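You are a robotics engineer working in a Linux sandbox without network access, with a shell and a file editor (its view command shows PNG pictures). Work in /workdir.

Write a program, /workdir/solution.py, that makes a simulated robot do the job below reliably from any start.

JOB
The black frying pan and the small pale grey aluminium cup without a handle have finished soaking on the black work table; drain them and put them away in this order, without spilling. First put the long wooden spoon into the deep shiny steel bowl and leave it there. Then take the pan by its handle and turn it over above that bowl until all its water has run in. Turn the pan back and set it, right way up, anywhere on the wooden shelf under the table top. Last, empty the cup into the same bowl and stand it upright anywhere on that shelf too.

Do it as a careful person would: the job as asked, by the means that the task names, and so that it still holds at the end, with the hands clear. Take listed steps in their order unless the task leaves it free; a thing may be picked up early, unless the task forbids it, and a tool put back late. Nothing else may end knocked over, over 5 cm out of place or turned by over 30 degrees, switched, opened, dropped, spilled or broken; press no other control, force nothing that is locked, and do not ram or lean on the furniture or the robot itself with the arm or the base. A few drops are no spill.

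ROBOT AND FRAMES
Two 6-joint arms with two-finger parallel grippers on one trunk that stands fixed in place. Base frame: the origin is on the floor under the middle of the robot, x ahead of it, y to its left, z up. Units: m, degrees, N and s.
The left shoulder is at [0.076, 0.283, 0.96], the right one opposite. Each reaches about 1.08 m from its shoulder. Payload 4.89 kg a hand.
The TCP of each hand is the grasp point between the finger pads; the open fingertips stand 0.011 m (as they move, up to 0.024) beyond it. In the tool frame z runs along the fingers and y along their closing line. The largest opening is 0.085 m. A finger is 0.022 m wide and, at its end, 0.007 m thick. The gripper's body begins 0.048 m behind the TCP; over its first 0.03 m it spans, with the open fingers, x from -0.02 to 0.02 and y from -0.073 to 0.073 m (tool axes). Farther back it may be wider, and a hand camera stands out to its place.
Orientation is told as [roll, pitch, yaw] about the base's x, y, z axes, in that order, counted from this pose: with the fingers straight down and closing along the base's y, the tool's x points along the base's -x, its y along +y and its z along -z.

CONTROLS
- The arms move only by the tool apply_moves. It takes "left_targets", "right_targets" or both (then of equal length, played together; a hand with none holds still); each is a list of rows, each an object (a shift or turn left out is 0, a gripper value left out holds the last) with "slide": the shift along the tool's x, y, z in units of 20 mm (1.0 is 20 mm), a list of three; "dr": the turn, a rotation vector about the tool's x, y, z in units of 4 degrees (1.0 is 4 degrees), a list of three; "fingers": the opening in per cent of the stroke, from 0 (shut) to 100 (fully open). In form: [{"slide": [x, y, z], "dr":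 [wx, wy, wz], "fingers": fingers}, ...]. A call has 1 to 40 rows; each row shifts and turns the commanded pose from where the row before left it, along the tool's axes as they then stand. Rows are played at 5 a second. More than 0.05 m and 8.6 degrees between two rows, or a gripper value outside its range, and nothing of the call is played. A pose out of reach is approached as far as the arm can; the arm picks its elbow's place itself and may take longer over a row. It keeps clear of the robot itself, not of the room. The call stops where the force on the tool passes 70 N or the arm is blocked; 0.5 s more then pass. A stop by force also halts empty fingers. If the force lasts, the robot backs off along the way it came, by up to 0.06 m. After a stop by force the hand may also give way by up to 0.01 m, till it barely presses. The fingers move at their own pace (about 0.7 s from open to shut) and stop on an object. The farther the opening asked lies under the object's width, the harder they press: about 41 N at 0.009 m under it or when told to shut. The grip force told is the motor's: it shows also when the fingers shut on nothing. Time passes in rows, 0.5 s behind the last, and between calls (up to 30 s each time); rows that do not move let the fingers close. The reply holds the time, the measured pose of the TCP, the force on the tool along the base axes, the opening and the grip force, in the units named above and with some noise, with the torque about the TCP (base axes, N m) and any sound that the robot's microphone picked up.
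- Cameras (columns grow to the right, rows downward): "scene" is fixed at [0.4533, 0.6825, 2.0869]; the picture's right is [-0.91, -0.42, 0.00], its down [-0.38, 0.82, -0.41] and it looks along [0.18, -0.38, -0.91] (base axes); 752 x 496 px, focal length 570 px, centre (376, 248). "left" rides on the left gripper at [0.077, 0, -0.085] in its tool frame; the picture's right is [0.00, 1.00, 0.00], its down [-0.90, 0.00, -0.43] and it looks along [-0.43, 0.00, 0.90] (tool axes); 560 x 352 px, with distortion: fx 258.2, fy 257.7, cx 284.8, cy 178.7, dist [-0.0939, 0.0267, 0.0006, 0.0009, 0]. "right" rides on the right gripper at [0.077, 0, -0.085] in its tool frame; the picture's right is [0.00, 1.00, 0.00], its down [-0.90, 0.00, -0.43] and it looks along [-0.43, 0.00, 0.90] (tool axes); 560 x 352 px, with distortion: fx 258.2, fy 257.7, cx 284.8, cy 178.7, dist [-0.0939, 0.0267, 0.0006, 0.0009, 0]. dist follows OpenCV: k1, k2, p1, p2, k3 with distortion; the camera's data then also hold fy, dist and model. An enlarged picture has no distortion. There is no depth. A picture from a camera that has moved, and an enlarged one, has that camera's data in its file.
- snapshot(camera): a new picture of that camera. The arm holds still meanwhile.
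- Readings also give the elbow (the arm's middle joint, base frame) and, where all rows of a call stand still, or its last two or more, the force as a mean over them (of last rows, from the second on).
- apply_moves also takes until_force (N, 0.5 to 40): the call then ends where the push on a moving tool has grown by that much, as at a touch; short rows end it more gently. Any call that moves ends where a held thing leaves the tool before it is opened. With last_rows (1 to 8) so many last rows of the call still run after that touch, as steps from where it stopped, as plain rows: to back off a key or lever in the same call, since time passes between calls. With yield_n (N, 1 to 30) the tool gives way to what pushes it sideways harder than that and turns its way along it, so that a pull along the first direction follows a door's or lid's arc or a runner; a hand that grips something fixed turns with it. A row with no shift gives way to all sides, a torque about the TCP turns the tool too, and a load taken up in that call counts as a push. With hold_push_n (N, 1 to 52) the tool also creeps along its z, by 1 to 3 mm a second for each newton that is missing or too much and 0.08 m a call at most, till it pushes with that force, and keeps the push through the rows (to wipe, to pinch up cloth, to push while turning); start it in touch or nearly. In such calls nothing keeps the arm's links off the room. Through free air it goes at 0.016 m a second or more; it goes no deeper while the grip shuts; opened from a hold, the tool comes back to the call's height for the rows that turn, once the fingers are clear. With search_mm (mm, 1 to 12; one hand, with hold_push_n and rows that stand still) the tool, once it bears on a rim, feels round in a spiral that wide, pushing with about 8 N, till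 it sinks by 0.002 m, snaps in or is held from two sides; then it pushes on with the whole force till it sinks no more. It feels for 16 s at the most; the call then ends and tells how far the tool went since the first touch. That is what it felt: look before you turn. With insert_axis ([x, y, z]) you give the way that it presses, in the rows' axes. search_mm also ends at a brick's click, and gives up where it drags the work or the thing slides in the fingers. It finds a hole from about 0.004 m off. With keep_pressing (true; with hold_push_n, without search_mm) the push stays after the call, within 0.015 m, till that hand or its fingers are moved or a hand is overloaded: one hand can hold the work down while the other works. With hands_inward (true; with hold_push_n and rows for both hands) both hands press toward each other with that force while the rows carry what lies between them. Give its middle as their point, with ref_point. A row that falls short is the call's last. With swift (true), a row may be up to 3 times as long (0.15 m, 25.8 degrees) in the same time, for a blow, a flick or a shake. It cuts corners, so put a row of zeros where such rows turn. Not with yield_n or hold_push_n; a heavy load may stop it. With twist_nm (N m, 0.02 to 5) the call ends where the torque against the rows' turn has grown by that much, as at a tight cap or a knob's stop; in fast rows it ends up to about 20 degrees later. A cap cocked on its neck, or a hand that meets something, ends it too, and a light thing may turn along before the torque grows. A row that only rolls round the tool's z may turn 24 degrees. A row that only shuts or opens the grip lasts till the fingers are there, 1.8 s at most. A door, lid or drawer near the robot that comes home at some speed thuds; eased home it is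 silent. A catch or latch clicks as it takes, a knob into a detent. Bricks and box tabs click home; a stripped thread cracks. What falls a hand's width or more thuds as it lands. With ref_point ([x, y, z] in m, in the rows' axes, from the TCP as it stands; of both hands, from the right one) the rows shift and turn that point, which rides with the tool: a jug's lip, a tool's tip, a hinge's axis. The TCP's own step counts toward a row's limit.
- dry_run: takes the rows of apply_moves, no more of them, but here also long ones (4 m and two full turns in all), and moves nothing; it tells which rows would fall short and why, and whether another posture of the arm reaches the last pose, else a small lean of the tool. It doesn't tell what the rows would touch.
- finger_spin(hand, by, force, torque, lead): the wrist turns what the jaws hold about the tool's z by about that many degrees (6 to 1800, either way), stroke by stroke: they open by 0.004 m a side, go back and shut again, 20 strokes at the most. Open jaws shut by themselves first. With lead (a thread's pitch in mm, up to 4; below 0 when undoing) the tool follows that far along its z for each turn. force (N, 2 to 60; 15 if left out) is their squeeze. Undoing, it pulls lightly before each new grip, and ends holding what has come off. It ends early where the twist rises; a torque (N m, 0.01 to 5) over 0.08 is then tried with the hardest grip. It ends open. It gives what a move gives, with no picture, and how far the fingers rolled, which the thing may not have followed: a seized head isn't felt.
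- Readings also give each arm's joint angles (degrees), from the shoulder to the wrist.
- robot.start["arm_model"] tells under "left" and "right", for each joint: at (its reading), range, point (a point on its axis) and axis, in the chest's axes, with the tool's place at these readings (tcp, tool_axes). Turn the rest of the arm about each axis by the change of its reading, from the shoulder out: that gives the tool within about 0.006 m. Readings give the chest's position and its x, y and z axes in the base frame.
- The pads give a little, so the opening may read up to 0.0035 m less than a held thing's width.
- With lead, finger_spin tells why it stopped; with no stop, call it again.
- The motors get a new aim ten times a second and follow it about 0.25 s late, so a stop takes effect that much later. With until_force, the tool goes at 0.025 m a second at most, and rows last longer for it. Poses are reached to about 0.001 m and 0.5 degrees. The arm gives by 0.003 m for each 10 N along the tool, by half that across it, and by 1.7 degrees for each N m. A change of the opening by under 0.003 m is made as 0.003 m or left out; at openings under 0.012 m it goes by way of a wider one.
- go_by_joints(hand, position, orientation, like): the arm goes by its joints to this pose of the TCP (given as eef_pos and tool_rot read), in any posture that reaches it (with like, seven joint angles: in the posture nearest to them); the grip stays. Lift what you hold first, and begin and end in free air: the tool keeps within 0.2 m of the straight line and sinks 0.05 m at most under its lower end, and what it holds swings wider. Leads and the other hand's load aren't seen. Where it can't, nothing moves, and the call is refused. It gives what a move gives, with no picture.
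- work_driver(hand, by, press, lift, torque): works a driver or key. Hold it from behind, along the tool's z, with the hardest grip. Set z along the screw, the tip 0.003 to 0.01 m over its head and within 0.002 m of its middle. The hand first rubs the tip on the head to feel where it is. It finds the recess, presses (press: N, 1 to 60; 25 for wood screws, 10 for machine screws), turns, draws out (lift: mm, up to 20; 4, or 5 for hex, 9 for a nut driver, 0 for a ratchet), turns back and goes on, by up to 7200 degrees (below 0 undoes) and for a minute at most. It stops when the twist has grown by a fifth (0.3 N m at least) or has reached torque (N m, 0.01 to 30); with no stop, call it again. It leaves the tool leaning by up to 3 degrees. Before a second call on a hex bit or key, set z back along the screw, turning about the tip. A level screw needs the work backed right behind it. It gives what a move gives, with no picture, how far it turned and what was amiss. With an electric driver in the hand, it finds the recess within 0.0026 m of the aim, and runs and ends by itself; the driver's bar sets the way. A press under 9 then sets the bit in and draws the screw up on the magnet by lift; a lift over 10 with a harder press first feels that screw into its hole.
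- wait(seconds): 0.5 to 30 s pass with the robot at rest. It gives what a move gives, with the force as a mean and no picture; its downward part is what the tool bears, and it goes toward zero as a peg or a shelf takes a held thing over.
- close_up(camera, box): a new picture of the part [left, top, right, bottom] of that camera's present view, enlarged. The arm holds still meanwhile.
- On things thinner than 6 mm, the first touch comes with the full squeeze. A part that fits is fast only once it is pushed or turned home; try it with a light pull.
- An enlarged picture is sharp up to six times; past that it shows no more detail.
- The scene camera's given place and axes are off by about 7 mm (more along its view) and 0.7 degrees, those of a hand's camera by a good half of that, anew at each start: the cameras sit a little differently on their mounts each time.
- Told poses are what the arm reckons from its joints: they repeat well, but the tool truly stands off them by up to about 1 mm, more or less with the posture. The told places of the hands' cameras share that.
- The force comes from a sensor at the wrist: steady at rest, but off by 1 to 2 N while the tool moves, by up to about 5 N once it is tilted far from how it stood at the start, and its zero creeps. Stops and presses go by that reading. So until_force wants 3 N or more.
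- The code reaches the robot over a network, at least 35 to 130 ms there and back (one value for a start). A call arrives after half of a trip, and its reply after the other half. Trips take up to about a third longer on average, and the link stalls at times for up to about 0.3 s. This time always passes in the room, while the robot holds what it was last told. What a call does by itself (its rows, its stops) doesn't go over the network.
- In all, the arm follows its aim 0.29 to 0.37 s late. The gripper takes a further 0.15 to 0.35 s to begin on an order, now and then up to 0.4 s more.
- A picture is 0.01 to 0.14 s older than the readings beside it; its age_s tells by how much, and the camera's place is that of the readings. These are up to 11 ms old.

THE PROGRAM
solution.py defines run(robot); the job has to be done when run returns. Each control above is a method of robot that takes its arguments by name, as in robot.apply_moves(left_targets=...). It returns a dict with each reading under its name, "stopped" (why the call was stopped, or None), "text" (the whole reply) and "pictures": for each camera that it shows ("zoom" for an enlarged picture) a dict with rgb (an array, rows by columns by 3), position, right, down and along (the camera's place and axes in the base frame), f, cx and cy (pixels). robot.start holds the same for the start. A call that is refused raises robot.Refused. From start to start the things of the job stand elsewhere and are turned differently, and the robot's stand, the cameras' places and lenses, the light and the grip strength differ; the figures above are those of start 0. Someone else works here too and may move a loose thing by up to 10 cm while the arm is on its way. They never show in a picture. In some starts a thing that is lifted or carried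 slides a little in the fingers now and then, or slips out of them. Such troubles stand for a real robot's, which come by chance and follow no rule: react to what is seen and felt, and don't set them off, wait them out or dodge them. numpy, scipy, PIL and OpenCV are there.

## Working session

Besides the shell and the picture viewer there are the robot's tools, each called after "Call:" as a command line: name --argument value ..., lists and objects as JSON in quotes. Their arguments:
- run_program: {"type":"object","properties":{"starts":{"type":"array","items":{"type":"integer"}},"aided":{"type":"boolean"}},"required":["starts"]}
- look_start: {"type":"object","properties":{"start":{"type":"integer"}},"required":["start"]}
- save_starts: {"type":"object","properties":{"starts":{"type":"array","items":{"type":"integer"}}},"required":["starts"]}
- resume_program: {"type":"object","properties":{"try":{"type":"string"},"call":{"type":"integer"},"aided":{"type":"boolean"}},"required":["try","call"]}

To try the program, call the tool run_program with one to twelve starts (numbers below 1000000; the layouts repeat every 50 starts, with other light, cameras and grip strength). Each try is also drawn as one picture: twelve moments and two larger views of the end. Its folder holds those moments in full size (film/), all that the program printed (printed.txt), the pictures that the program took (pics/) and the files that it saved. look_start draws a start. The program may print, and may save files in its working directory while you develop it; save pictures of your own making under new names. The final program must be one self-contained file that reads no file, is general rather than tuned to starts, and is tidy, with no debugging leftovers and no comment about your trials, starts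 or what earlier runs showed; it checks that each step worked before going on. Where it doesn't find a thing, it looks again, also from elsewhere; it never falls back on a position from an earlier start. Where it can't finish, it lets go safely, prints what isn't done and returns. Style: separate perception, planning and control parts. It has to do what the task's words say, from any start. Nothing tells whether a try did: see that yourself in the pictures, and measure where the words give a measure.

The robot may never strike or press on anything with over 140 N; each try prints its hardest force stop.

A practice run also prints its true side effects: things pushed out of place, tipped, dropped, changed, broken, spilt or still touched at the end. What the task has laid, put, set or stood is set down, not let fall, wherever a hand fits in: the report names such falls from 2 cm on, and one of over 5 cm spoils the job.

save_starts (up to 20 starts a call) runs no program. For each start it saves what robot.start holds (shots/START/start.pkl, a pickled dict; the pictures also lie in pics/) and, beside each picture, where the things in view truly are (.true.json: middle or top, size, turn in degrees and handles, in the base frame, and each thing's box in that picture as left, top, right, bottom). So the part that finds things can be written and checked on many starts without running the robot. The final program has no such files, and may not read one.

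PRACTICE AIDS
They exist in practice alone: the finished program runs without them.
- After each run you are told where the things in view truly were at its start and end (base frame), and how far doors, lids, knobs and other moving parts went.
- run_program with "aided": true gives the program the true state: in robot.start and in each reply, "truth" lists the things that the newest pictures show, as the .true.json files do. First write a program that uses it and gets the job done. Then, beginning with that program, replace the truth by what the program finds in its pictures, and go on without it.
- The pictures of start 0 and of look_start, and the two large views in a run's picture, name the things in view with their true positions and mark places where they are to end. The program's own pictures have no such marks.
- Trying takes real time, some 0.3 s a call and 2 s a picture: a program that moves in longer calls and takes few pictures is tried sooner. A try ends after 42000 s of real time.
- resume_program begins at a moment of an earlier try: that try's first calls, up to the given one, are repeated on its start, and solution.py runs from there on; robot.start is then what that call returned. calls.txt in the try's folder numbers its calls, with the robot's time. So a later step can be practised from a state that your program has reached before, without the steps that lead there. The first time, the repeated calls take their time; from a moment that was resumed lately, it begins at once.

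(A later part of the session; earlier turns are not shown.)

```bash
cd /workdir; cat src/f_job.py
```

```text
# ================================================================================================
# The job
# ================================================================================================
# The range of openings that each hand reads while it has a proper hold.
SPOON_HOLD, CUP_HOLD, WALL_HOLD = {LEFT: (0.006, 0.018)}, {LEFT: (0.05, 0.083)}, {LEFT: (-0.005, 0.01)}
PINCH_HOLD, PAN_HOLD = {LEFT: (0.017, 0.04)}, {RIGHT: (0.012, 0.04), LEFT: (0.012, 0.04)}
# How wide the jaws come at a thing and leave it.
WALL_OPENING, HANDLE_OPENING, WIDE_OPENING = 0.03, 0.046, 0.055
TRIES, NEAR = 4, 0.45


class Job:
    """The steps of the job. A step that meets trouble lets go, and is begun again with a new look."""

    def __init__(self, robot):
        self.robot, self.control = robot, Control(robot)
        self.cameras = Cameras(robot, self.control)
        self.planner = Planner(robot.start, self.control.aims)
        self.room, self.aims = self.planner.room, self.control.aims
        self.places, self.scene_places, self.spoon_heading = {}, {}, None
        self.load, self.hold, self.grips, self.engaged = None, {}, {}, {}
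        self.drained, self.unladen = set(), 0.0

    def attempt(self, step):
        for _ in range(TRIES):
            try:
                step()
                return True
            except (Trouble, self.robot.Refused) as trouble:
                print(f'Trouble: {trouble}')
                self.recover()
        return False

    def recover(self):
        """Put back what is still held, and take the hands clear."""
        for action in (self.put_back, self.let_go):
            try:
                action()
            except (Trouble, self.robot.Refused) as trouble:
                print(f'Trouble: {trouble}')

    def put_back(self):
        if self.control.loaded and any(self.control.holds(side, widths) for side, widths in self.hold.items()):
            try:
                self.control.go_back()
            finally:
                self.control.lower_to_touch(0.01, 3)

    # --- Looking ---------------------------------------------------------------------------------
    def note(self, thing, pose):
        self.places[thing] = pose
        if thing is not SPOON:
            self.room.add_vessel(thing, pose)
        if thing is BOWL and self.spoon_heading is not None:
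            self.room.add_spoon(spoon_in_bowl(pose, self.spoon_heading, SPOON_REST))

    def on_table(self, vessel):
        return place(self.places[vessel])[2] > TABLE_TOP

    def view(self, camera, target):
        """A new picture, less what the arms and a carried vessel cover."""
        view = self.cameras.view(camera, target)
        if view is not None:
            for side in set(BOTH) - {camera}:
                view.hide_spheres(*self.room.arm_spheres(side), target)
            if self.load in (PAN, CUP):
                view.hide(carry_points(self.held(), body(self.load)))
        return view

    def sees(self, vessel, *cameras):
        """Whether one of these cameras shows the vessel. A distant look only corrects its place where it has moved."""
        known = self.places[vessel]
        standing_about = {thing: pose for thing, pose in self.places.items() if thing is not self.load}
        for camera in cameras:
            view = self.view(camera, place(known))
            pose = view and find_vessel([view], vessel, known, standing_about)
            if pose is None:
                continue
            earlier = [known]
            if camera == SCENE:
                earlier.append(self.scene_places.get(vessel, known))
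                self.scene_places[vessel] = pose
            near = np.linalg.norm(view.eye - place(pose)) < NEAR
            if near or all(displacement(vessel, before, pose) > MOVED for before in earlier):
                self.note(vessel, pose)
            return True
        return False

    def has_moved(self, vessel, *cameras):
        known = self.places[vessel]
        return self.sees(vessel, *cameras) and displacement(vessel, known, self.places[vessel]) > MOVED

    def confirm(self, vessel, camera):
        known = self.places[vessel]
        if not self.sees(vessel, camera) or displacement(vessel, known, self.places[vessel]) > MOVED:
            raise Trouble(f'the {vessel.name} is not where it was')

    def looks(self, side, target, distance, dips=(75, 55)):
        """Take a hand's camera to one viewpoint after the other."""
        for pose in islice(self.planner.viewpoints(side, target, distance, dips), 3):
            self.fly(side, pose, STROKE)
            yield

    def find(self, vessel, side, distance=0.36, dips=(75, 55)):
        middle = place(self.places[vessel] @ shift(0.05 if vessel is PAN else 0.0))
        if not any(self.sees(vessel, side) for _ in self.looks(side, middle, distance, dips)):
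            raise Trouble(f'the {vessel.name} is not to be seen')

    def watch_bowl(self):
        """Post the right hand where it sees the bowl."""
        self.fly(RIGHT, self.planner.lookout(self.places[BOWL]), STROKE)
        if not self.sees(BOWL, RIGHT, SCENE):
            self.find(BOWL, RIGHT)
            self.fly(RIGHT, self.planner.lookout(self.places[BOWL]))

    # --- Handling --------------------------------------------------------------------------------
    def fly(self, side, goal, opening=None, ignore=()):
        if max(np.divide(difference(self.aims[side], goal), (0.002, 1))) > 1:
            self.control.follow(self.planner.transit(side, goal, ignore=ignore), BRISK, opening)

    def set_wrist(self, flipped):
        """Change the left arm's posture, high up before the table."""
        arm = self.planner.arms[LEFT]
        poses = {False: shift(self.planner.edge - 0.07, 0.45, 1.3) @ FINGERS_DOWN,
                 True: shift(self.planner.edge - 0.02, 0.4, 1.25) @ turn(Z, -15) @ CUP_GRIP}
        arm.flipped = self.control.flipped(LEFT)
        if arm.flipped != flipped:
            self.fly(LEFT, poses[arm.flipped])
            arm.flipped = flipped
            self.control.go_by_joints(LEFT, poses[flipped], arm.joints(poses[flipped][None])[0])
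            if self.control.flipped(LEFT) != flipped:
                raise Trouble('the left wrist did not turn over')

    def take(self, thing, pose, grips, hold, opening):
        """Feel the last stretch towards the thing at this pose, and grip it."""
        self.engaged = {side: opening for side in grips}
        if self.control.feel_towards({side: pose @ grip for side, grip in grips.items()}, 6):
            raise Trouble('a hand met something on its way')
        if hold is PAN_HOLD:
            self.control.set_opening(BOTH, 0.034)
        self.load, self.hold, self.grips = thing, hold, dict(grips)
        self.control.grip(tuple(hold))
        self.unladen = self.control.weight()
        self.check_hold()

    def check_hold(self):
        for side, widths in self.hold.items():
            if not self.control.holds(side, widths):
                raise Trouble(f'the {side} hand has no proper hold')

    def held(self):
        """The pose of what is held."""
        return self.aims[LEFT] @ inverse(self.grips[LEFT])

    def carry(self, path, pace):
        self.control.follow(holding(path, self.grips), pace)
        self.check_hold()

    def carry_to(self, goal, pace):
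        self.carry(straight(self.held(), goal), pace)

    def let_go(self, distance=STAND_OFF):
        """Open, keep in mind where the thing was left or lost, and back off."""
        engaged, load, self.engaged, self.load = self.engaged, self.load, {}, None
        if load is not None:
            self.note(load, self.held() if load is SPOON else standing(load, self.held()))
            self.control.release(max(engaged.values()))
        if engaged:
            self.control.go({side: self.aims[side] @ shift(z=-distance) for side in engaged}, CAREFUL)

    def within_reach(self, pour):
        """The pour, with its tilt cut where the robot would not go that far."""
        for tilt in np.arange(pour.tilt, 99, -6):
            poses = pour.poses(self.places[BOWL], np.linspace(0, tilt + 3, 36))
            if self.control.reaches({side: poses @ grip for side, grip in self.grips.items()}):
                return replace(pour, tilt=tilt)
        raise Trouble(f'the {self.load.name} cannot be turned over here')

    def pour(self, pour, pace_back):
        """Turn the held vessel over, let it run dry and turn it back."""
        pour, bowl, steps_so_far = self.within_reach(pour), self.places[BOWL], len(self.control.way_back)
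        poses = pour.poses(bowl, pour.tilts(ROWS_PER_SECOND))
        self.control.play_all({side: poses @ grip for side, grip in self.grips.items()})
        self.check_hold()
        self.control.wait(1.5)
        self.drained.add(self.load)
        self.carry(lambda fractions: pour.poses(bowl, pour.tilt * (1 - fractions)), pace_back)
        del self.control.way_back[steps_so_far:]

    def feel_down(self, depth, force):
        if not self.control.lower_to_touch(depth, force):
            raise Trouble(f'the {self.load.name} found nothing to stand on')

    def set_cup_down(self):
        self.carry_to(moved(standing(CUP, self.held()), 0.02 * Z), CAREFUL)
        self.feel_down(0.05, 3)
        self.let_go(0.1)

    def set_pan_down(self):
        """The pan may touch with its nose first, so the hands sink on till they no longer bear it."""
        self.feel_down(OVER_SPOT + 0.03, 5)
        for _ in range(24):
            if self.control.weight() - self.unladen < 4:
                self.engaged = dict.fromkeys(BOTH, WIDE_OPENING)
                return self.let_go()
            self.carry_to(moved(self.held(), -0.0025 * Z), CREEPING)
        raise Trouble('the shelf does not take the pan over')

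    # --- Steps -----------------------------------------------------------------------------------
    def survey(self):
        """Find the table's edge, the vessels and the spoon, looking down with both hands."""
        for number, (x, ys) in enumerate(((0.55, (0.5, -0.03)), (0.5, (0.7, -0.15)), (0.55, (0.25, -0.3)))):
            self.control.go({side: shift(x, y, 1.3) @ FINGERS_DOWN for side, y in zip(BOTH, ys)}, BRISK, STROKE)
            views = [self.cameras.hand(side) for side in BOTH]
            self.planner.edge = self.planner.edge or find_table_edge(views[0])
            if self.planner.edge is None:
                continue
            middle, reach = (self.planner.edge + 0.14, np.mean(ys)), (0.135, 0.75)
            for vessel in (PAN, BOWL, CUP):
                if vessel not in self.places:
                    pose = find_vessel(views, vessel, shift(*middle, TABLE_TOP + vessel.height), self.places, reach)
                    if pose is not None:
                        self.note(vessel, pose)
            spoon = find_lying_spoon(views, middle, reach, self.places[PAN]) if PAN in self.places else None
            if spoon is not None:
                self.note(SPOON, spoon)
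            if len(self.places) == 4:
                self.cameras.errors[SCENE] = aim_error(self.cameras.whole_scene, self.places)
                return self.room.add_table(self.planner.edge)
        raise Trouble('not all things are to be seen')

    def survey_shelf(self):
        """Find the free part of the shelf, looking under the table's edge."""
        self.watch_bowl()
        for aside in (0.1, -0.1, 0.25):
            eye = shift(self.planner.edge - 0.14, place(self.places[PAN])[1] + aside, TABLE_TOP - 0.01)
            self.fly(LEFT, eye @ turn(Y, -20) @ FINGERS_DOWN)
            self.planner.shelf = find_shelf(self.cameras.hand(LEFT))
            if self.planner.shelf is not None:
                return self.room.add_shelf(self.planner.shelf)
        raise Trouble('the shelf is not to be seen')

    def find_spoon(self):
        """The views that show the spoon lying about; none where it is in the bowl."""
        middle = place(self.places[SPOON] @ shift(SPOON_LENGTH / 2)) * (1, 1, 0) + (TABLE_TOP + PAN.height) * Z
        for _ in self.looks(LEFT, middle, 0.4):
            views = [self.cameras.hand(LEFT)]
            if self.sees_spoon_in_bowl(views):
                return []
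            spoon = find_lying_spoon(views, middle, 0.3, self.places[PAN])
            if spoon is not None:
                self.note(SPOON, spoon)
                return views
        raise Trouble('the spoon is not to be seen')

    def sees_spoon_in_bowl(self, views):
        bowl = self.places[BOWL]
        spoon = find_spoon_in_bowl([*views, self.view(RIGHT, place(bowl))], bowl, self.places[PAN])
        if spoon is not None:
            self.spoon_heading = heading(spoon)
            self.note(BOWL, bowl)
        return spoon is not None

    def put_spoon_into_bowl(self):
        self.set_wrist(False)
        self.sees(BOWL, RIGHT, SCENE)
        views = self.find_spoon()
        if views:
            self.lower_spoon_into_bowl(self.pick_spoon(views))
            self.let_go(0.1)
            if not self.sees_spoon_in_bowl([self.cameras.hand(LEFT)]) and self.find_spoon():
                raise Trouble('the spoon is not in the bowl')

    def pick_spoon(self, views):
        """Come down on the spoon, looking again on the way, and lift it. Tells which way it is to lean in the bowl."""
        spoon = self.places[SPOON]
        self.planner.choose_pan_grips(self.places)
        grip, angle = self.planner.spoon_place(spoon, spoon_grips(spoon), self.places)
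        self.fly(LEFT, spoon @ grip @ shift(z=-SPOON_RISE), HANDLE_OPENING, ('low things',))
        for stand_off in (0.05, None):
            views.append(self.cameras.hand(LEFT))
            seen = fit_spoon(views[-1:], spoon[None])
            if seen is None or difference(seen @ grip, spoon @ grip)[0] > 2 * MOVED:
                raise Trouble('the spoon is not where it was')
            agreed = fit_spoon(views, seen[None])
            spoon = seen if agreed is None else agreed
            if stand_off:
                self.engaged = {LEFT: HANDLE_OPENING}
                self.control.go({LEFT: spoon @ grip @ shift(z=-stand_off)}, CAREFUL)
        self.take(SPOON, spoon, {LEFT: grip}, SPOON_HOLD, HANDLE_OPENING)
        self.carry_to(moved(spoon, SPOON_RISE * Z), CARRYING)
        return angle

    def lower_spoon_into_bowl(self, angle):
        for _ in range(TRIES):
            goal = spoon_in_bowl(self.places[BOWL], angle, SPOON_LEAN)
            load = carry_points(inverse(self.grips[LEFT]), np.outer(np.linspace(0, SPOON_LENGTH, 8), X))
            self.control.follow(self.planner.transit(LEFT, moved(goal, SPOON_RISE * Z) @ self.grips[LEFT], load), CARRYING)
            self.check_hold()
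            if not self.has_moved(BOWL, RIGHT, SCENE):
                self.carry_to(moved(goal, 0.03 * Z), CAREFUL)
                self.control.lower_to_touch(0.045, 3)
                if not self.has_moved(BOWL, RIGHT, SCENE):
                    return self.check_hold()
                self.carry_to(moved(goal, SPOON_RISE * Z), CAREFUL)
            _, angle = self.planner.spoon_place(self.places[SPOON], [self.grips[LEFT]], self.places)
        raise Trouble('the bowl does not stay in its place')

    def turn_pan(self):
        """Slide the pan round on the table till both hands have room at its handle."""
        self.set_wrist(False)
        self.watch_bowl()
        for needed in np.linspace(0.011, TIGHT, TRIES):
            self.find(PAN, LEFT)
            for vessel in (BOWL, CUP):
                self.sees(vessel, RIGHT, SCENE)
            self.planner.choose_pan_grips(self.places)
            if least(self.planner.lifting_margins(self.places[PAN])) > needed:
                return
            grip, _ = self.planner.pan_slide(self.places)
            self.fly(LEFT, self.places[PAN] @ grip @ shift(z=-OVER_HANDLE), WIDE_OPENING, ('low things',))
            self.confirm(PAN, LEFT)
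            self.control.go({LEFT: self.places[PAN] @ grip @ shift(z=-0.05)}, CAREFUL)
            self.take(PAN, self.places[PAN], {LEFT: grip}, PINCH_HOLD, WIDE_OPENING)
            self.carry(self.planner.pan_slide(self.places)[1], SLIDING)
            self.let_go(0.1)
        raise Trouble('the pan does not come within reach of both hands')

    def lift_pan(self):
        """Grip the handle with both hands and raise the pan. Gives a function that makes up for the arms' give."""
        pan, grips = self.places[PAN], self.planner.pan_grips
        self.set_wrist(True)
        for side, grip in grips.items():
            self.fly(side, pan @ grip @ shift(z=-STAND_OFF), HANDLE_OPENING)
        if self.has_moved(PAN, SCENE):
            raise Trouble('the pan is not where it was')
        self.take(PAN, pan, grips, PAN_HOLD, HANDLE_OPENING)
        gripped = {side: self.control.pose(side) for side in BOTH}

        def level_up():
            now = pan_in_hands(pan, gripped, {side: self.control.pose(side) for side in BOTH})
            self.grips = {side: inverse(now) @ self.aims[side] for side in BOTH}
        pivot = shift(*handle_point(0.175))
        self.carry_to(moved(pan, 0.025 * Z) @ pivot @ turn(Y, 2.5) @ inverse(pivot), CREEPING)
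        if self.control.weight() - self.unladen < 3:
            raise Trouble('the pan has not come up')
        level_up()
        self.carry_to(moved(pan, 0.035 * Z), CREEPING)
        return level_up

    def drain_pan(self, level_up):
        self.sees(BOWL, SCENE)
        for _ in range(TRIES):
            pour = self.planner.pan_pour(self.grips, self.places[BOWL])
            start = pour.poses(self.places[BOWL], [0])[0]
            self.carry(self.planner.pan_to_bowl(self.grips, self.held(), moved(start, OVER_SPOON * Z)), STEADY)
            if not self.has_moved(BOWL, SCENE, RIGHT):
                level_up()
                self.carry_to(start, STEADY)
                if not self.has_moved(BOWL, SCENE):
                    self.pour(pour, TWO_HANDED)
                    level_up()
                    return self.carry_to(moved(start, 0.04 * Z), CAREFUL)
        raise Trouble('the bowl does not stay in its place')

    def carry_pan_to_shelf(self):
        """Should the handle's end slip from the right hand, the left one carries the empty pan on."""
        route = self.planner.pan_to_shelf(self.grips, self.held())
        try:
            self.carry(route, TWO_HANDED)
        except Trouble:
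            if self.control.holds(RIGHT, PAN_HOLD[RIGHT]):
                raise
            self.hold = {LEFT: PAN_HOLD[LEFT]}
            self.check_hold()
            self.control.set_opening([RIGHT], WIDE_OPENING)
            self.carry(rest_of(route, self.held()), STEADY)

    def drain_and_shelve_pan(self):
        if self.on_table(PAN):
            self.turn_pan()
            level_up = self.lift_pan()
            if PAN not in self.drained:
                self.drain_pan(level_up)
            self.carry_pan_to_shelf()
            self.set_pan_down()
        try:
            self.find(PAN, RIGHT, 0.5, (35, 45, 25))
        except Trouble as trouble:
            print(f'The shelf has taken the pan over, but {trouble}')

    def fetch_cup(self):
        """Take the cup by its wall and stand it where the hand can come at it from the side."""
        self.set_wrist(False)
        self.find(CUP, LEFT)
        grip, spot = self.planner.cup_fetch(self.places[CUP], self.places[BOWL])
        self.fly(LEFT, self.places[CUP] @ grip @ shift(z=-0.11), WALL_OPENING, ('low things',))
        self.confirm(CUP, LEFT)
        self.control.go({LEFT: self.places[CUP] @ grip @ shift(z=-0.04)}, CAREFUL)
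        self.take(CUP, self.places[CUP], {LEFT: grip}, WALL_HOLD, WALL_OPENING)
        self.carry(self.planner.cup_route(self.grips, self.held(), moved(spot, OVER_SPOT * Z)), STEADY)
        self.set_cup_down()
        self.confirm(CUP, LEFT)

    def lift_cup(self):
        self.watch_bowl()
        if not self.sees(CUP, SCENE, RIGHT):
            self.find(CUP, RIGHT)
            self.watch_bowl()
        if self.planner.cup_approach(self.places[CUP])[1] < 0.012:
            self.fetch_cup()
        self.set_wrist(True)
        facing = turn(Z, self.planner.cup_approach(self.places[CUP])[0])

        def cup():
            return shift(*place(self.places[CUP])) @ facing
        self.fly(LEFT, moved(cup() @ CUP_GRIP @ shift(z=-0.11), 0.06 * Z), STROKE)
        self.confirm(CUP, LEFT)
        self.engaged = {LEFT: STROKE}
        self.control.go({LEFT: cup() @ CUP_GRIP @ shift(z=-0.06)}, CAREFUL)
        self.confirm(CUP, LEFT)
        self.take(CUP, cup(), {LEFT: CUP_GRIP}, CUP_HOLD, STROKE)
        self.carry_to(moved(cup(), 0.03 * Z), STEADY)

    def look_at_cup_in_hand(self):
        self.grips[LEFT] = cup_grip_now(self.cameras.hand(LEFT), self.aims[LEFT], self.grips[LEFT])

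    def drain_cup(self):
        self.look_at_cup_in_hand()
        for _ in range(TRIES):
            pour = self.planner.cup_pour(self.grips, self.held(), self.places[BOWL])
            start = pour.poses(self.places[BOWL], [0])[0]
            self.carry(self.planner.cup_route(self.grips, self.held(), start), STEADY)
            self.look_at_cup_in_hand()
            if not self.has_moved(BOWL, RIGHT, SCENE):
                self.carry_to(start, STEADY)
                return self.pour(pour, CARRYING)
        raise Trouble('the bowl does not stay in its place')

    def drain_and_shelve_cup(self):
        if self.on_table(CUP):
            self.lift_cup()
            if CUP not in self.drained:
                self.drain_cup()
            self.carry(self.planner.cup_to_shelf(self.grips, self.held()), CARRYING)
            self.look_at_cup_in_hand()
            self.set_cup_down()
        if not self.sees(CUP, LEFT):
            self.find(CUP, LEFT, 0.35, (30, 40))


def run(robot):
    job = Job(robot)
    steps_in_order = (('find the things', job.survey), ('find the shelf', job.survey_shelf),
                      ('put the spoon into the bowl', job.put_spoon_into_bowl),
                      ('drain the pan and set it on the shelf', job.drain_and_shelve_pan),
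                      ('empty the cup and stand it on the shelf', job.drain_and_shelve_cup))
    for number, (_, step) in enumerate(steps_in_order):
        if not job.attempt(step):
            print('Not done: ' + '; '.join(name for name, _ in steps_in_order[number:]))
            return
    print('Done: the spoon is in the bowl, and the pan and the cup stand drained on the shelf.')
```

```bash
cd /workdir; cat src/e_control.py; cat src/d_plan.py
```

```text
# ================================================================================================
# Control
# ================================================================================================
@dataclass(frozen=True)
class Pace:
    """Top speed (m/s), top rate of turn (degrees/s) and the time taken to reach them."""
    speed: float
    turning: float
    ramp: float


BRISK = Pace(0.22, 38, 0.5)
CAREFUL = Pace(0.07, 20, 0.6)
CARRYING = Pace(0.2, 30, 0.9)
TWO_HANDED = Pace(0.1, 16, 1.2)
STEADY = Pace(0.08, 12, 2.0)
SLIDING = Pace(0.04, 12, 1.6)
CREEPING = Pace(0.012, 4, 1.2)
ROWS_PER_SECOND, ROWS_PER_CALL = 5, 40


def timed(motion, pace):
    """Cut a motion into runs of poses, one for each call, that start and end gently."""
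    fractions = np.linspace(0, 1, 200)
    sizes = [np.linalg.norm(part, axis=1) / top for path in motion.values()
             for part, top in zip(steps(path(fractions)), (pace.speed, pace.turning))]
    clock = np.r_[0, np.cumsum(np.max(sizes, axis=0) + 1e-6)]
    calls = int(np.ceil(clock[-1] / (ROWS_PER_CALL / ROWS_PER_SECOND - pace.ramp)))
    share = clock[-1] / calls
    ramp = min(pace.ramp, np.sqrt(share * pace.ramp))
    count = min(ROWS_PER_CALL, int(np.ceil((max(share, ramp) + ramp) * ROWS_PER_SECOND)))
    time = (np.arange(count) + 0.5) / ROWS_PER_SECOND
    progress = np.cumsum(np.sin(np.pi / 2 * np.minimum(1, np.minimum(time, time[::-1]) / ramp)) ** 2)
    runs = [np.interp((call + progress / progress[-1]) * share, clock, fractions) for call in range(calls)]
    return [{side: path(run) for side, path in motion.items()} for run in runs]


def targets(paths, opening=None):
    """The rows that take each hand from the first of its poses through the others."""
    fingers = {} if opening is None else {'fingers': 100 * opening / STROKE}
    return {f'{side}_targets': [{'slide': (slide / 0.02).tolist(), 'dr': (rotation / 4).tolist(), **fingers}
                                for slide, rotation in zip(*steps(path))] for side, path in paths.items()}


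class Control:
    """Both arms with their grippers. Aims are the poses that the hands were last told."""

    def __init__(self, robot):
        self.robot, self.reading = robot, robot.start
        self.aims = {side: self.pose(side) for side in BOTH}
        self.loaded, self.way_back = (), []

    def read(self, side, name):
        return np.array(self.reading[f'{side}_{name}'])

    def pose(self, side):
        pose = shift(*self.read(side, 'eef_pos'))
        pose[:3, :3] = Rotation.from_euler('xyz', self.read(side, 'tool_rot'), degrees=True).as_matrix()
        return pose @ FINGERS_DOWN

    def paths(self, moves):
        """The poses with the start of their rows put first. A loaded arm sags, so its rows start from its aim."""
        return {side: np.concatenate([[self.aims[side] if side in self.loaded else self.pose(side)], poses])
                for side, poses in moves.items()}

    def reaches(self, moves):
        return 'fall short' not in self.robot.dry_run(**targets(self.paths(moves)))['text']

    def play(self, moves, opening=None, **options):
        """One row for each pose; tells whether all were played without a stop."""
        paths = self.paths(moves)
        sags = {side: inverse(self.pose(side)) @ path[0] for side, path in paths.items()}
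        self.reading = self.robot.apply_moves(**targets(paths, opening), **options)
        stopped, short = self.reading['stopped'], 'out of reach' in self.reading['text']
        for side, poses in moves.items():
            self.aims[side] = self.pose(side) @ sags[side] if stopped or short else poses[-1]
        if set(moves) == set(self.loaded):
            played = np.argmin(sum(np.abs(path - self.aims[side]).sum((1, 2)) for side, path in paths.items()))
            self.way_back.append({side: path[:played][::-1] for side, path in paths.items()})
        if short:
            raise Trouble('an arm cannot follow its way')
        return not stopped

    def play_all(self, moves, opening=None):
        for first in range(0, max(map(len, moves.values())), ROWS_PER_CALL):
            if not self.play({side: poses[first:first + ROWS_PER_CALL] for side, poses in moves.items()}, opening):
                raise Trouble(self.reading['stopped'])
        for side in moves:
            distance, angle = difference(self.aims[side], self.pose(side))
            if distance > 0.025 or angle > 7:
                self.aims[side] = self.pose(side)
                raise Trouble(f'the {side} arm fell short of its goal')

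    def follow(self, motion, pace, opening=None):
        for moves in timed(motion, pace):
            self.play_all(moves, opening)

    def go(self, goals, pace, opening=None):
        self.follow({side: straight(self.aims[side], goal) for side, goal in goals.items()}, pace, opening)

    def go_by_joints(self, side, goal, joints):
        angles = Rotation.from_matrix((goal @ FINGERS_DOWN)[:3, :3]).as_euler('xyz', degrees=True)
        self.reading = self.robot.go_by_joints(hand=side, position=place(goal).tolist(),
                                               orientation=angles.tolist(), like=np.insert(joints, 2, 0).tolist())
        self.aims[side] = self.pose(side)
        if self.reading['stopped']:
            raise Trouble(self.reading['stopped'])

    def flipped(self, side):
        return bool(self.read(side, 'joint angles')[5] < 0)

    def feel_towards(self, goals, force):
        """Go slowly until the push has grown by this force; tells whether it did."""
        count = int(max(difference(self.aims[side], goal)[0] for side, goal in goals.items()) / 0.004) + 2
        moves = {side: sampled(straight(self.aims[side], goal), count)[1:] for side, goal in goals.items()}
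        return not self.play(moves, until_force=force)

    def lower_to_touch(self, depth, force):
        return self.feel_towards({side: moved(self.aims[side], -depth * Z) for side in self.loaded}, force)

    def go_back(self):
        """Take what is held back along the way that it came."""
        for moves in self.way_back[::-1]:
            self.play_all(moves)

    def set_opening(self, sides, opening):
        rows = [{'fingers': 100 * opening / STROKE}]
        self.reading = self.robot.apply_moves(**{f'{side}_targets': rows for side in sides})

    def grip(self, sides):
        """Shut the jaws, one hand after the other."""
        self.loaded, self.way_back = sides, []
        for side in sides:
            self.set_opening([side], 0.0)

    def release(self, opening):
        sides, self.loaded = self.loaded, ()
        self.set_opening(sides, opening)

    def holds(self, side, widths):
        return widths[0] < self.read(side, 'opening') < widths[1] and self.read(side, 'grasp_force') > 5

    def weight(self):
        """The downward force on the loaded hands."""
        return -sum(self.read(side, 'wrist_force')[2] for side in self.loaded)

    def wait(self, seconds):
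        self.reading = self.robot.wait(seconds=seconds)


class Cameras:
    """Takes pictures, and makes up for how each camera sits off its told place."""

    def __init__(self, robot, control):
        self.robot, self.control = robot, control
        self.errors = {}
        self.whole_scene = View(robot.start['pictures'][SCENE])

    def hand(self, side):
        picture = self.robot.snapshot(camera=side)['pictures'][side]
        opening = self.control.read(side, 'opening')
        if side not in self.errors:
            self.errors[side] = mount_error(HandView(picture, np.eye(4), opening))
        return HandView(picture, self.errors[side], opening)

    def scene(self, target):
        """The scene camera's enlarged picture round a place, or None where that is out of its sight."""
        size = np.array(self.whole_scene.rgb.shape[1::-1])
        middle = self.whole_scene.pixels(target)
        if not (np.all(middle > 0) and np.all(middle < size)):
            return None
        half = np.minimum(self.whole_scene.scale(target) * np.array([0.45, 0.3]), size / 2)
        middle = np.clip(middle, half, size - half)
        box = np.r_[middle - half, middle + half].round().astype(int).tolist()
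        return View(self.robot.close_up(camera=SCENE, box=box)['pictures']['zoom'], self.errors[SCENE])

    def view(self, camera, target):
        return self.scene(target) if camera == SCENE else self.hand(camera)


# ================================================================================================
# Planning: grips and motions. A grip is the tool's pose in the frame of the thing it holds.
# ================================================================================================
TIGHT, NEEDED, AMPLE = 0.004, 0.008, 0.04
STAND_OFF, OVER_HANDLE, OVER_SPOT = 0.07, 0.15, 0.05
# How far the corners of a path may shift and turn, relative to each other.
LEVEL, ANY_WAY = np.array([1, 1, 1, 200, 0, 0]), np.array([1, 1, 1, 200, 100, 100])
SPOON_BALANCE, SPOON_RISE, OVER_SPOON = 0.135, 0.14, 0.13
SPOON_LEAN, SPOON_REST = 50.0, 41.5
# By tilt: how high the lip must be over the bowl's rim for the vessel and the hands to clear it,
# and after how many seconds each tilt is reached, so that the water runs in a thin, even stream.
LIP_OVER_BOWL = {PAN: PchipInterpolator((0, 20, 40, 90, 140), (0.076, 0.052, 0.03, 0.028, 0.04)),
                 CUP: PchipInterpolator((0, 45, 60, 90, 140), (0.1, 0.07, 0.062, 0.048, 0.048))}
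TILT_TIMES = {PAN: ((0, 10, 20, 26, 36, 60, 140), (0, 1.8, 5, 6.6, 8.4, 11, 17)),
              CUP: ((0, 20, 50, 85, 140), (0, 1.4, 3.4, 5.6, 8.2))}


def least(margins, only=None):
    return min(room.min() for parts, room in margins.items() if only is None or only in parts)


def easing(margins):
    """A row for each kind of margin along a way. A tight start doesn't count against the way out of it."""
    rows = np.array(list(margins.values()))
    return rows + np.maximum(0.012 - rows[:, :1], 0) * np.maximum(np.linspace(1, -3, rows.shape[1]), 0)


def best(what, options, margin, cost=lambda option: 0.0, needed=NEEDED, ample=AMPLE):
    """The option that leaves most room, up to an ample margin, at least cost."""
    chosen, score = None, -np.inf
    for option in sorted(options, key=cost):
        if ample - cost(option) <= score:
            break
        room = margin(option)
        if room >= needed and min(room, ample) - cost(option) > score:
            chosen, score = option, min(room, ample) - cost(option)
    if chosen is None:
        raise Trouble(f'there is no room to {what}')
    return chosen


def eased(what, sketches, freedom, margins):
    """The corners of a way that leaves room: the most promising sketch, with its inner corners shifted as needed."""
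    def rooms(corners):
        return easing(margins(corners))

    def lack(corners):
        return np.maximum(AMPLE - rooms(corners), 0).ravel()

    def roomy(corners, wanted):
        """Whether the way leaves this much, as far as its ends allow."""
        rows = rooms(corners)
        fractions = np.linspace(0, 1, rows.shape[1])
        ends = np.minimum(rows[:, :1] + 0.06 * fractions, rows[:, -1:] + 0.06 * fractions[::-1])
        allowed = np.minimum(ends, rows[:, [0, -1]].max(1)[:, None]) - 0.003
        return rows.min() > NEEDED and np.all(rows > np.minimum(wanted, allowed))

    def shifted(values, corners):
        return corners + np.pad(values.reshape(len(corners) - 2, -1) * freedom, ((1, 1), (0, 0)))
    results = []
    for corners in sorted(np.array(sketches, float), key=lambda corners: np.sum(lack(corners) ** 2))[:3]:
        if not roomy(corners, 0.032):
            values = least_squares(lambda values: np.r_[lack(shifted(values, corners)) ** 1.5, 0.004 * values],
                                   np.zeros(corners[1:-1].size), x_scale=0.05, max_nfev=20, ftol=0.01).x
            corners = shifted(values, corners)
        if roomy(corners, 0.022):
            return corners
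        results.append(corners)
    return best(what, results, lambda corners: rooms(corners).min(), lambda corners: np.sum(lack(corners) ** 2), TIGHT)


def spoon_grips(spoon):
    """From above at its point of balance, so that it has no urge to swing, with the fingertips clear of the table."""
    tools = [spoon @ shift(SPOON_BALANCE) @ turn(Y, lean) @ turn(Z, flip) @ FINGERS_DOWN @ shift(z=-0.006)
             for lean, flip in product((25, 10), (180, 0))]
    return [inverse(spoon) @ tool @ shift(z=min(0, place(tool)[2] - TABLE_TOP - 0.028)) for tool in tools]


def pan_pinch(lean):
    """From above on the handle. It can't bear the pan, but slides and turns it on the table."""
    return shift(*handle_point(0.18)) @ turn(Y, -lean) @ turn(Z, 180) @ FINGERS_DOWN


def handle_grip(reach, slant, roll=0.0):
    handle = shift(*handle_point(reach)) @ turn(Y, -HANDLE_SLOPE)
    return handle @ turn(X, roll) @ turn(Z, slant) @ turn(Y, -90) @ turn(Z, -90) @ shift(z=-0.005)


# The left hand bears the pan at its neck. The right one holds the handle's end down, with its pads set off to where
# that end strives. Its jaws hold best from above and below, and reach farther from the sides.
PAN_GRIPS = [{LEFT: handle_grip(0.175, -73), RIGHT: handle_grip(0.297, slant, roll) @ shift(-0.003)}
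             for slant, roll in ((-5, 0), (25, 90))]
# From the side, camera on top, where the cup's wall is steep and still narrow enough for the jaws.
CUP_GRIP = shift(z=0.045 - CUP.height) @ turn(Y, -75) @ turn(Z, 180) @ FINGERS_DOWN @ shift(z=-0.005)


def cup_pinch(angle, flip):
    """From above on the cup's wall."""
    return turn(Z, angle) @ shift(CUP.radius - 0.002) @ turn(Y, 7) @ turn(Z, 90 + flip) @ FINGERS_DOWN @ shift(z=0.004)


def looking(target, distance, way, dip, roll=180.0):
    """Tool pose whose camera has the target in the part of its picture that the fingers leave free."""
    camera = shift(*target) @ turn(Z, way - 90) @ turn(X, -90 - dip) @ shift(z=-distance) @ turn(Z, roll) @ turn(X, -9)
    return camera @ inverse(CAMERA)


def spoon_in_bowl(bowl, angle, lean):
    """The spoon with its tip just over the bowl's bottom."""
    return shift(*place(bowl)) @ turn(Z, angle) @ shift(-0.032, 0, 0.012 - BOWL.height) @ turn(Y, -lean)


def pan_in_hands(pan, hands_then, hands_now):
    """Where the pan is now, by how the line through both hands has shifted and turned since they gripped it."""
    carried = hands_now[LEFT] @ inverse(hands_then[LEFT])
    pivot = place(hands_now[LEFT])
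    twist = np.cross(unit(place(carried @ hands_then[RIGHT]) - pivot), unit(place(hands_now[RIGHT]) - pivot))
    return shift(*pivot) @ spin(twist) @ shift(*-pivot) @ carried @ pan


@dataclass(frozen=True)
class Pour:
    """A vessel's turn about its lip, which stays low over the bowl's middle."""
    vessel: Vessel
    lip: float       # the way from the lip to the vessel's middle, counted from its heading
    first: float     # its heading while level
    last: float      # its heading from a tilt of 120 degrees on
    tilt: float      # the farthest tilt

    def poses(self, bowl, tilts):
        tilts = np.asarray(tilts, float)
        way = np.interp(tilts, (0, 120), (self.first, self.last)) + self.lip
        lip = shift(*place(bowl)) @ turn(Z, way) @ shift(0.005, 0, LIP_OVER_BOWL[self.vessel](tilts))
        return lip @ turn(Y, -tilts) @ shift(self.vessel.radius) @ turn(Z, -self.lip)

    def tilts(self, rate):
        """The tilts at this many steps a second, with a gentle start and end."""
        angles, times = TILT_TIMES[self.vessel]
        tilts = PchipInterpolator(times, angles)(np.arange(0, np.interp(self.tilt, angles, times), 1 / rate))
        return gaussian_filter1d(np.r_[[0.0] * 3, tilts, [self.tilt] * 5], 1.5, mode='nearest')


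class Planner:
    """Chooses among ways to do each step by the room that they leave."""

    def __init__(self, start, hands):
        self.arms = {side: ArmModel(start, side) for side in BOTH}
        self.room = Room(self.arms, hands)
        self.hands, self.edge, self.shelf, self.pan_grips = hands, None, None, None

    @contextmanager
    def wrist_flipped(self):
        """Plan for the left arm's other posture, in which its camera stays on top of a level hand."""
        before, self.arms[LEFT].flipped = self.arms[LEFT].flipped, True
        try:
            yield
        finally:
            self.arms[LEFT].flipped = before

    def carrying_margins(self, vessel, grips, poses, ignore=(), load_ignores=()):
        return self.room.margins({side: poses @ grip for side, grip in grips.items()},
                                 carry_points(poses, outline(vessel)), (vessel.name, *ignore), load_ignores)

    def transit(self, side, goal, load=None, ignore=()):
        """Motion with evenly turning joints: over the things or round the table's edge, well clear of the other arm."""
        arm, start = self.arms[side], self.hands[side]

        def margins(corners):
            poses = arm.tool_poses(sampled(curve(corners), 30))
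            rooms = self.room.margins({side: poses}, None if load is None else carry_points(poses, load), ignore)
            return {**rooms, BOTH: 0.4 * rooms[BOTH] + 0.004}
        ways = [[moved(start, rise * Z), moved(goal, rise * Z)] for rise in (0.0, 0.1, 0.2)]
        if min(place(start)[2], place(goal)[2]) < TABLE_TOP:
            ways += [[moved(pose, [self.edge - 0.12 - place(pose)[0], aside, 0.05]) for pose in (start, goal)]
                     for aside in (0.0, 0.2, -0.2)]
        sketches = [[arm.joints(pose[None])[0] for pose in (start, *way, goal)] for way in ways]
        line = curve(eased(f'move the {side} arm', sketches, 150.0, margins))
        return {side: lambda fractions: arm.tool_poses(line(fractions))}

    def viewpoints(self, side, target, distance, dips=(75, 55)):
        """Poses to look at a place from, the nearest first and each from another side."""
        arm = self.arms[side]
        now, rated = arm.joints(self.hands[side][None]), []
        for way, dip, roll in product(range(-90, 91, 30), dips, range(0, 360, 45)):
            pose = looking(target, distance, way, dip, roll)[None]
            sight = np.linspace(place(pose[0] @ CAMERA), target, 20)
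            if self.room.margin({side: pose}) > 0.025 and self.room.obstacles['table'](sight).min() > 0.01:
                rated.append((np.linalg.norm(arm.joints(pose) - now) + 2 * abs(dip - dips[0]), way, pose[0]))
        while rated:
            _, way, pose = min(rated, key=lambda entry: entry[0])
            rated = [entry for entry in rated if abs(entry[1] - way) > 45]
            yield pose

    def lookout(self, bowl):
        """Pose from which the right hand watches the bowl, out of the left arm's way."""
        def pose(option):
            return looking(place(bowl) - 0.05 * Y, *option)
        return pose(best('watch the bowl', product((0.58, 0.68), (75, 60), (44, 36), (180, 135, 225)),
                         lambda option: self.room.margin({RIGHT: pose(option)[None]}),
                         lambda option: 0.02 * option[0] - 1e-4 * (option[1] + option[2] - abs(option[3] - 180) / 9)))

    def route(self, what, vessel, grips, sketches, freedom, load_ignores):
        """Path of a carried vessel."""
        return rounded(eased(what, sketches, freedom, lambda corners: self.carrying_margins(
            vessel, grips, sampled(rounded(corners), 6 * len(corners)), (), load_ignores)))

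    def pour_margins(self, pour, grips, bowl):
        poses = pour.poses(bowl, np.linspace(0, pour.tilt, 12))
        if pour.vessel is PAN:
            poses = np.concatenate([[moved(poses[0], OVER_SPOON * Z)], poses])
        with self.wrist_flipped():
            return self.carrying_margins(pour.vessel, grips, poses, ('pan',), ('bowl',))

    def pan_pour(self, grips, bowl):
        """The lip lies between the pan's nose and its side; the nearer the nose, the less the grips bear."""
        options = [Pour(PAN, *values) for values in product((53, 57, 61), (225, 235, 245), (285, 298, 310), (132, 120, 105))]
        return best('turn the pan over', options, lambda pour: least(self.pour_margins(pour, grips, bowl)),
                    lambda pour: pour.lip * 6e-4 - pour.tilt * 4e-4 + (pour.last - pour.first) * 5e-5, ample=0.016)

    def choose_pan_grips(self, places):
        """The surest grips with which there is room to lift the pan, turn it over and stand it on the shelf."""
        for self.pan_grips in PAN_GRIPS:
            with suppress(Trouble):
                self.pan_goal(places, NEEDED)
                self.pan_pour(self.pan_grips, places[BOWL])
                with self.wrist_flipped():
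                    return self.shelf_spot(PAN, self.pan_grips, NEEDED)

    def spoon_place(self, spoon, grips, places):
        """One of the grips, and the way that the spoon is to lean in the bowl: out of the pan's way and not over the cup."""
        bowl, free = places[BOWL], {}
        pour, (pinch, slide) = self.pan_pour(self.pan_grips, bowl), self.pan_slide(places)
        for angle in np.arange(20.0, 91, 10):
            self.room.add_spoon(spoon_in_bowl(bowl, angle, SPOON_REST))
            rooms = (self.pour_margins(pour, self.pan_grips, bowl), self.sliding_margins(pinch, slide),
                     self.lifting_margins(slide([1])[0]))
            free[angle] = min(*(least(margins, 'spoon') for margins in rooms),
                              0.01 + self.room.obstacles['spoon'](place(places[CUP]) + 0.1 * Z) / 4)
        del self.room.obstacles['spoon']

        def margin(option):
            ends, grip = (spoon, spoon_in_bowl(bowl, option[1], SPOON_LEAN)), grips[option[0]]
            poses = np.array([spoon @ grip @ shift(z=-SPOON_RISE),
                              *(moved(end, rise * Z) @ grip for end in ends for rise in (0, SPOON_RISE))])
            return min(self.room.margin({LEFT: poses}, ignore=('pan', 'bowl', 'table', 'low things')), free[option[1]])
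        number, angle = best('lean the spoon in the bowl', product(range(len(grips)), free), margin,
                             lambda option: abs(option[1] - 50) * 1e-4 + option[0] * 2e-3, ample=0.025)
        return grips[number], angle

    def lifting_margins(self, pan):
        """Room for both hands to come at the handle of a pan that stands here, and to raise it."""
        poses = shift(z=np.array([0, 0.05, 0.1, 0.15])) @ pan
        moves = {side: np.concatenate([[pan @ grip @ shift(z=-STAND_OFF)], poses @ grip])
                 for side, grip in self.pan_grips.items()}
        with self.wrist_flipped():
            return self.room.margins(moves, carry_points(np.concatenate([[pan], poses]), outline(PAN)), ('pan',), ('table',))

    def sliding_margins(self, pinch, path):
        return self.carrying_margins(PAN, {LEFT: pinch}, sampled(path, 20), ('low things',), ('table', 'tall things'))

    def pan_goal(self, places, needed=TIGHT):
        """Where both hands can take the pan, as a corner, and how far left it has to go to turn clear of the others."""
        start = corner(places[PAN], -70)
        clear = max(place(places[vessel])[1] + vessel.radius for vessel in (BOWL, CUP))
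        turning = max(start[1], clear + HANDLE_END + 0.04) if start[3] > -110 else start[1]

        def margin(goal):
            margins = self.lifting_margins(rounded([goal, goal])([0])[0])
            return min(least(margins), least(margins, 'load') - 0.02)
        goals = [np.array([self.edge + PAN.foot_radius - 0.01, clear + PAN.radius + gap, start[2], angle, 0, 0])
                 for gap in np.arange(0, 0.33, 0.025) for angle in range(-140, -109, 2)]
        return best('turn the pan', goals, margin, lambda goal: abs(goal[1] - turning) * 0.03, needed), turning

    def pan_slide(self, places):
        """Grip and path to slide the pan clear of the bowl and the cup and turn its handle out over the table's edge."""
        start, (goal, turning) = corner(places[PAN], -70), self.pan_goal(places)

        def at(part, angle):
            return np.array([goal[0], start[1] + part * (turning - start[1]), start[2], angle, 0, 0])
        path = rounded([start, at(0.1, start[3]), at(0.5, start[3] - 12), at(1, min(start[3] - 45, -45)), at(1, -110), goal]
                       if start[3] > -90 else [start, goal])

        def lean_margin(lean):
            above = places[PAN] @ pan_pinch(lean) @ shift(z=-OVER_HANDLE)
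            return min(easing(self.sliding_margins(pan_pinch(lean), path)).min(),
                       least(self.room.margins({LEFT: above[None]}), 'joints'))
        lean = best('slide the pan', (11, 20, 30, 40, 0), lean_margin, lambda lean: abs(lean - 11) * 1e-3, TIGHT, 0.025)
        return pan_pinch(lean), path

    def pan_to_bowl(self, grips, start, goal):
        """Level path from just over the table to a place high over the goal, passing above the spoon."""
        start, goal = corner(start, 240), corner(goal, 240)
        up = np.r_[start[:2], goal[2], start[3:]]
        return self.route('carry the pan to the bowl', PAN, grips, [[start, (start + 3 * up) / 4, (up + goal) / 2, goal]],
                          LEVEL, ('table',))

    def shelf_spot(self, vessel, grips, needed=TIGHT):
        """Where the vessel is to stand on the shelf, as a corner."""
        def margin(spot):
            poses = sampled(rounded([spot, spot + [0, 0, 0.04, 0, 0, 0], spot + [-0.1, 0, 0.05, 0, 0, 0]]), 3)
            leaving = {side: poses[:1] @ grip @ shift(z=-STAND_OFF) for side, grip in grips.items()}
            return min(least(self.carrying_margins(vessel, grips, poses, (), ('shelf',))),
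                       self.room.margin(leaving, ignore=(vessel.name,)))
        inset, headings = (0.025, range(204, 236, 3)) if vessel is PAN else (0.045, range(-45, 46, 15))
        x = self.shelf.front + vessel.foot_radius + inset
        spots = [np.array([x, y, SHELF_TOP + vessel.height, angle, 0, 0]) for angle in headings
                 for y in np.arange(self.shelf.right + vessel.radius, self.shelf.left - vessel.radius, 0.015)]
        return best(f'stand the {vessel.name} on the shelf', spots, margin, lambda spot: 0.003 * spot[1], needed)

    def shelf_route(self, vessel, grips, start, spot, gates, freedom):
        """Path from over the bowl through one of the gates before the table's edge to just over the spot on the shelf."""
        start, goal = corner(start, spot[3]), spot + [0, 0, OVER_SPOT, 0, 0, 0]
        heights = (start[2], TABLE_TOP + 0.03, TABLE_TOP - 0.14)
        sketches = [[start, *(np.insert(gate, 2, z) for z in heights), goal + [-0.2, 0, 0.15, 0, 0, 0],
                     goal + [-0.08, 0, 0.03, 0, 0, 0], goal] for gate in gates]
        return self.route(f'bring the {vessel.name} to the shelf', vessel, grips, sketches, freedom, ())

    def pan_to_shelf(self, grips, start):
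        spot = self.shelf_spot(PAN, grips)
        gates = [(self.edge - 0.19, y, angle, -10, -10) for y, angle in ((0.15, 230), (0.3, 245), (0.4, 260), (0.5, 275))]
        return self.shelf_route(PAN, grips, start, spot, gates, ANY_WAY)

    def cup_to_shelf(self, grips, start):
        spot = self.shelf_spot(CUP, grips)
        gates = [(self.edge - 0.11, y, angle, 0, 0) for y, angle in product((-0.1, 0.1, 0.3, 0.6, 0.8), (-60, -20, 20, 60))]
        return self.shelf_route(CUP, grips, start, spot, gates, LEVEL)

    def cup_approach(self, cup):
        """The heading from which the hand has most room to come at the cup, and that room."""
        def margin(angle):
            grasp = shift(*place(cup)) @ turn(Z, angle) @ CUP_GRIP
            poses = np.array([moved(grasp @ shift(z=-0.11), 0.06 * Z), grasp @ shift(z=-0.06), grasp, moved(grasp, 0.1 * Z)])
            return min(AMPLE, self.room.margin({LEFT: poses}, ignore=('cup', 'table')))
        with self.wrist_flipped():
            angle = max(np.arange(-80.0, 81, 10), key=lambda angle: margin(angle) - abs(angle) * 5e-5)
            return angle, margin(angle)

    def cup_fetch(self, cup, bowl):
        """Pinch for a cup that the hand can't come at from the side, and a place near the table's edge where it can."""
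        def spot_margin(spot):
            gap = self.room.distance(carry_points(spot, outline(CUP)), ('table', 'cup'))
            return min(self.cup_approach(spot)[1], gap - 0.03)

        def pinch_margin(pinch):
            poses = np.array([moved(pose, rise * Z) for pose in (cup, spot) for rise in (0, 0.12)]) @ pinch
            return self.room.margin({LEFT: poses}, ignore=('cup', 'low things'))
        spots = [shift(self.edge + 0.1, place(bowl)[1] + aside, place(cup)[2]) @ turn(Z, heading(cup))
                 for aside in (-0.2, -0.26, 0.2, 0.26, 0.32)]
        spot = best('stand the cup in the open', spots, spot_margin, lambda spot: 0.02 * difference(cup, spot)[0])
        pinches = [cup_pinch(*option) for option in product(range(0, 360, 30), (0, 180))]
        return best('pinch the cup', pinches, pinch_margin), spot

    def cup_pour(self, grips, start, bowl):
        pours = [Pour(CUP, lip, angle, angle, 125) for lip in (-90, 90) for angle in np.arange(-60.0, 61, 15)]
        return best('empty the cup', pours, lambda pour: least(self.pour_margins(pour, grips, bowl)),
                    lambda pour: abs(pour.first - heading(start)) * 5e-5
                    + 0.05 * difference(start, pour.poses(bowl, [0])[0])[0], 0.005, 0.02)

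    def cup_route(self, grips, start, goal):
        """Level path over the things on the table."""
        start, goal, height = corner(start), corner(goal, heading(start)), TABLE_TOP + BOWL.height + CUP.height + 0.03
        up, over = (np.r_[end[:2], height, end[3:]] for end in (start, goal))
        sketches = [[start, up, (up + over) / 2 - [back, 0, 0, 0, 0, 0], over, goal] for back in (0.0, 0.12)]
        return self.route('carry the cup', CUP, grips, sketches, LEVEL, ('table',))
```

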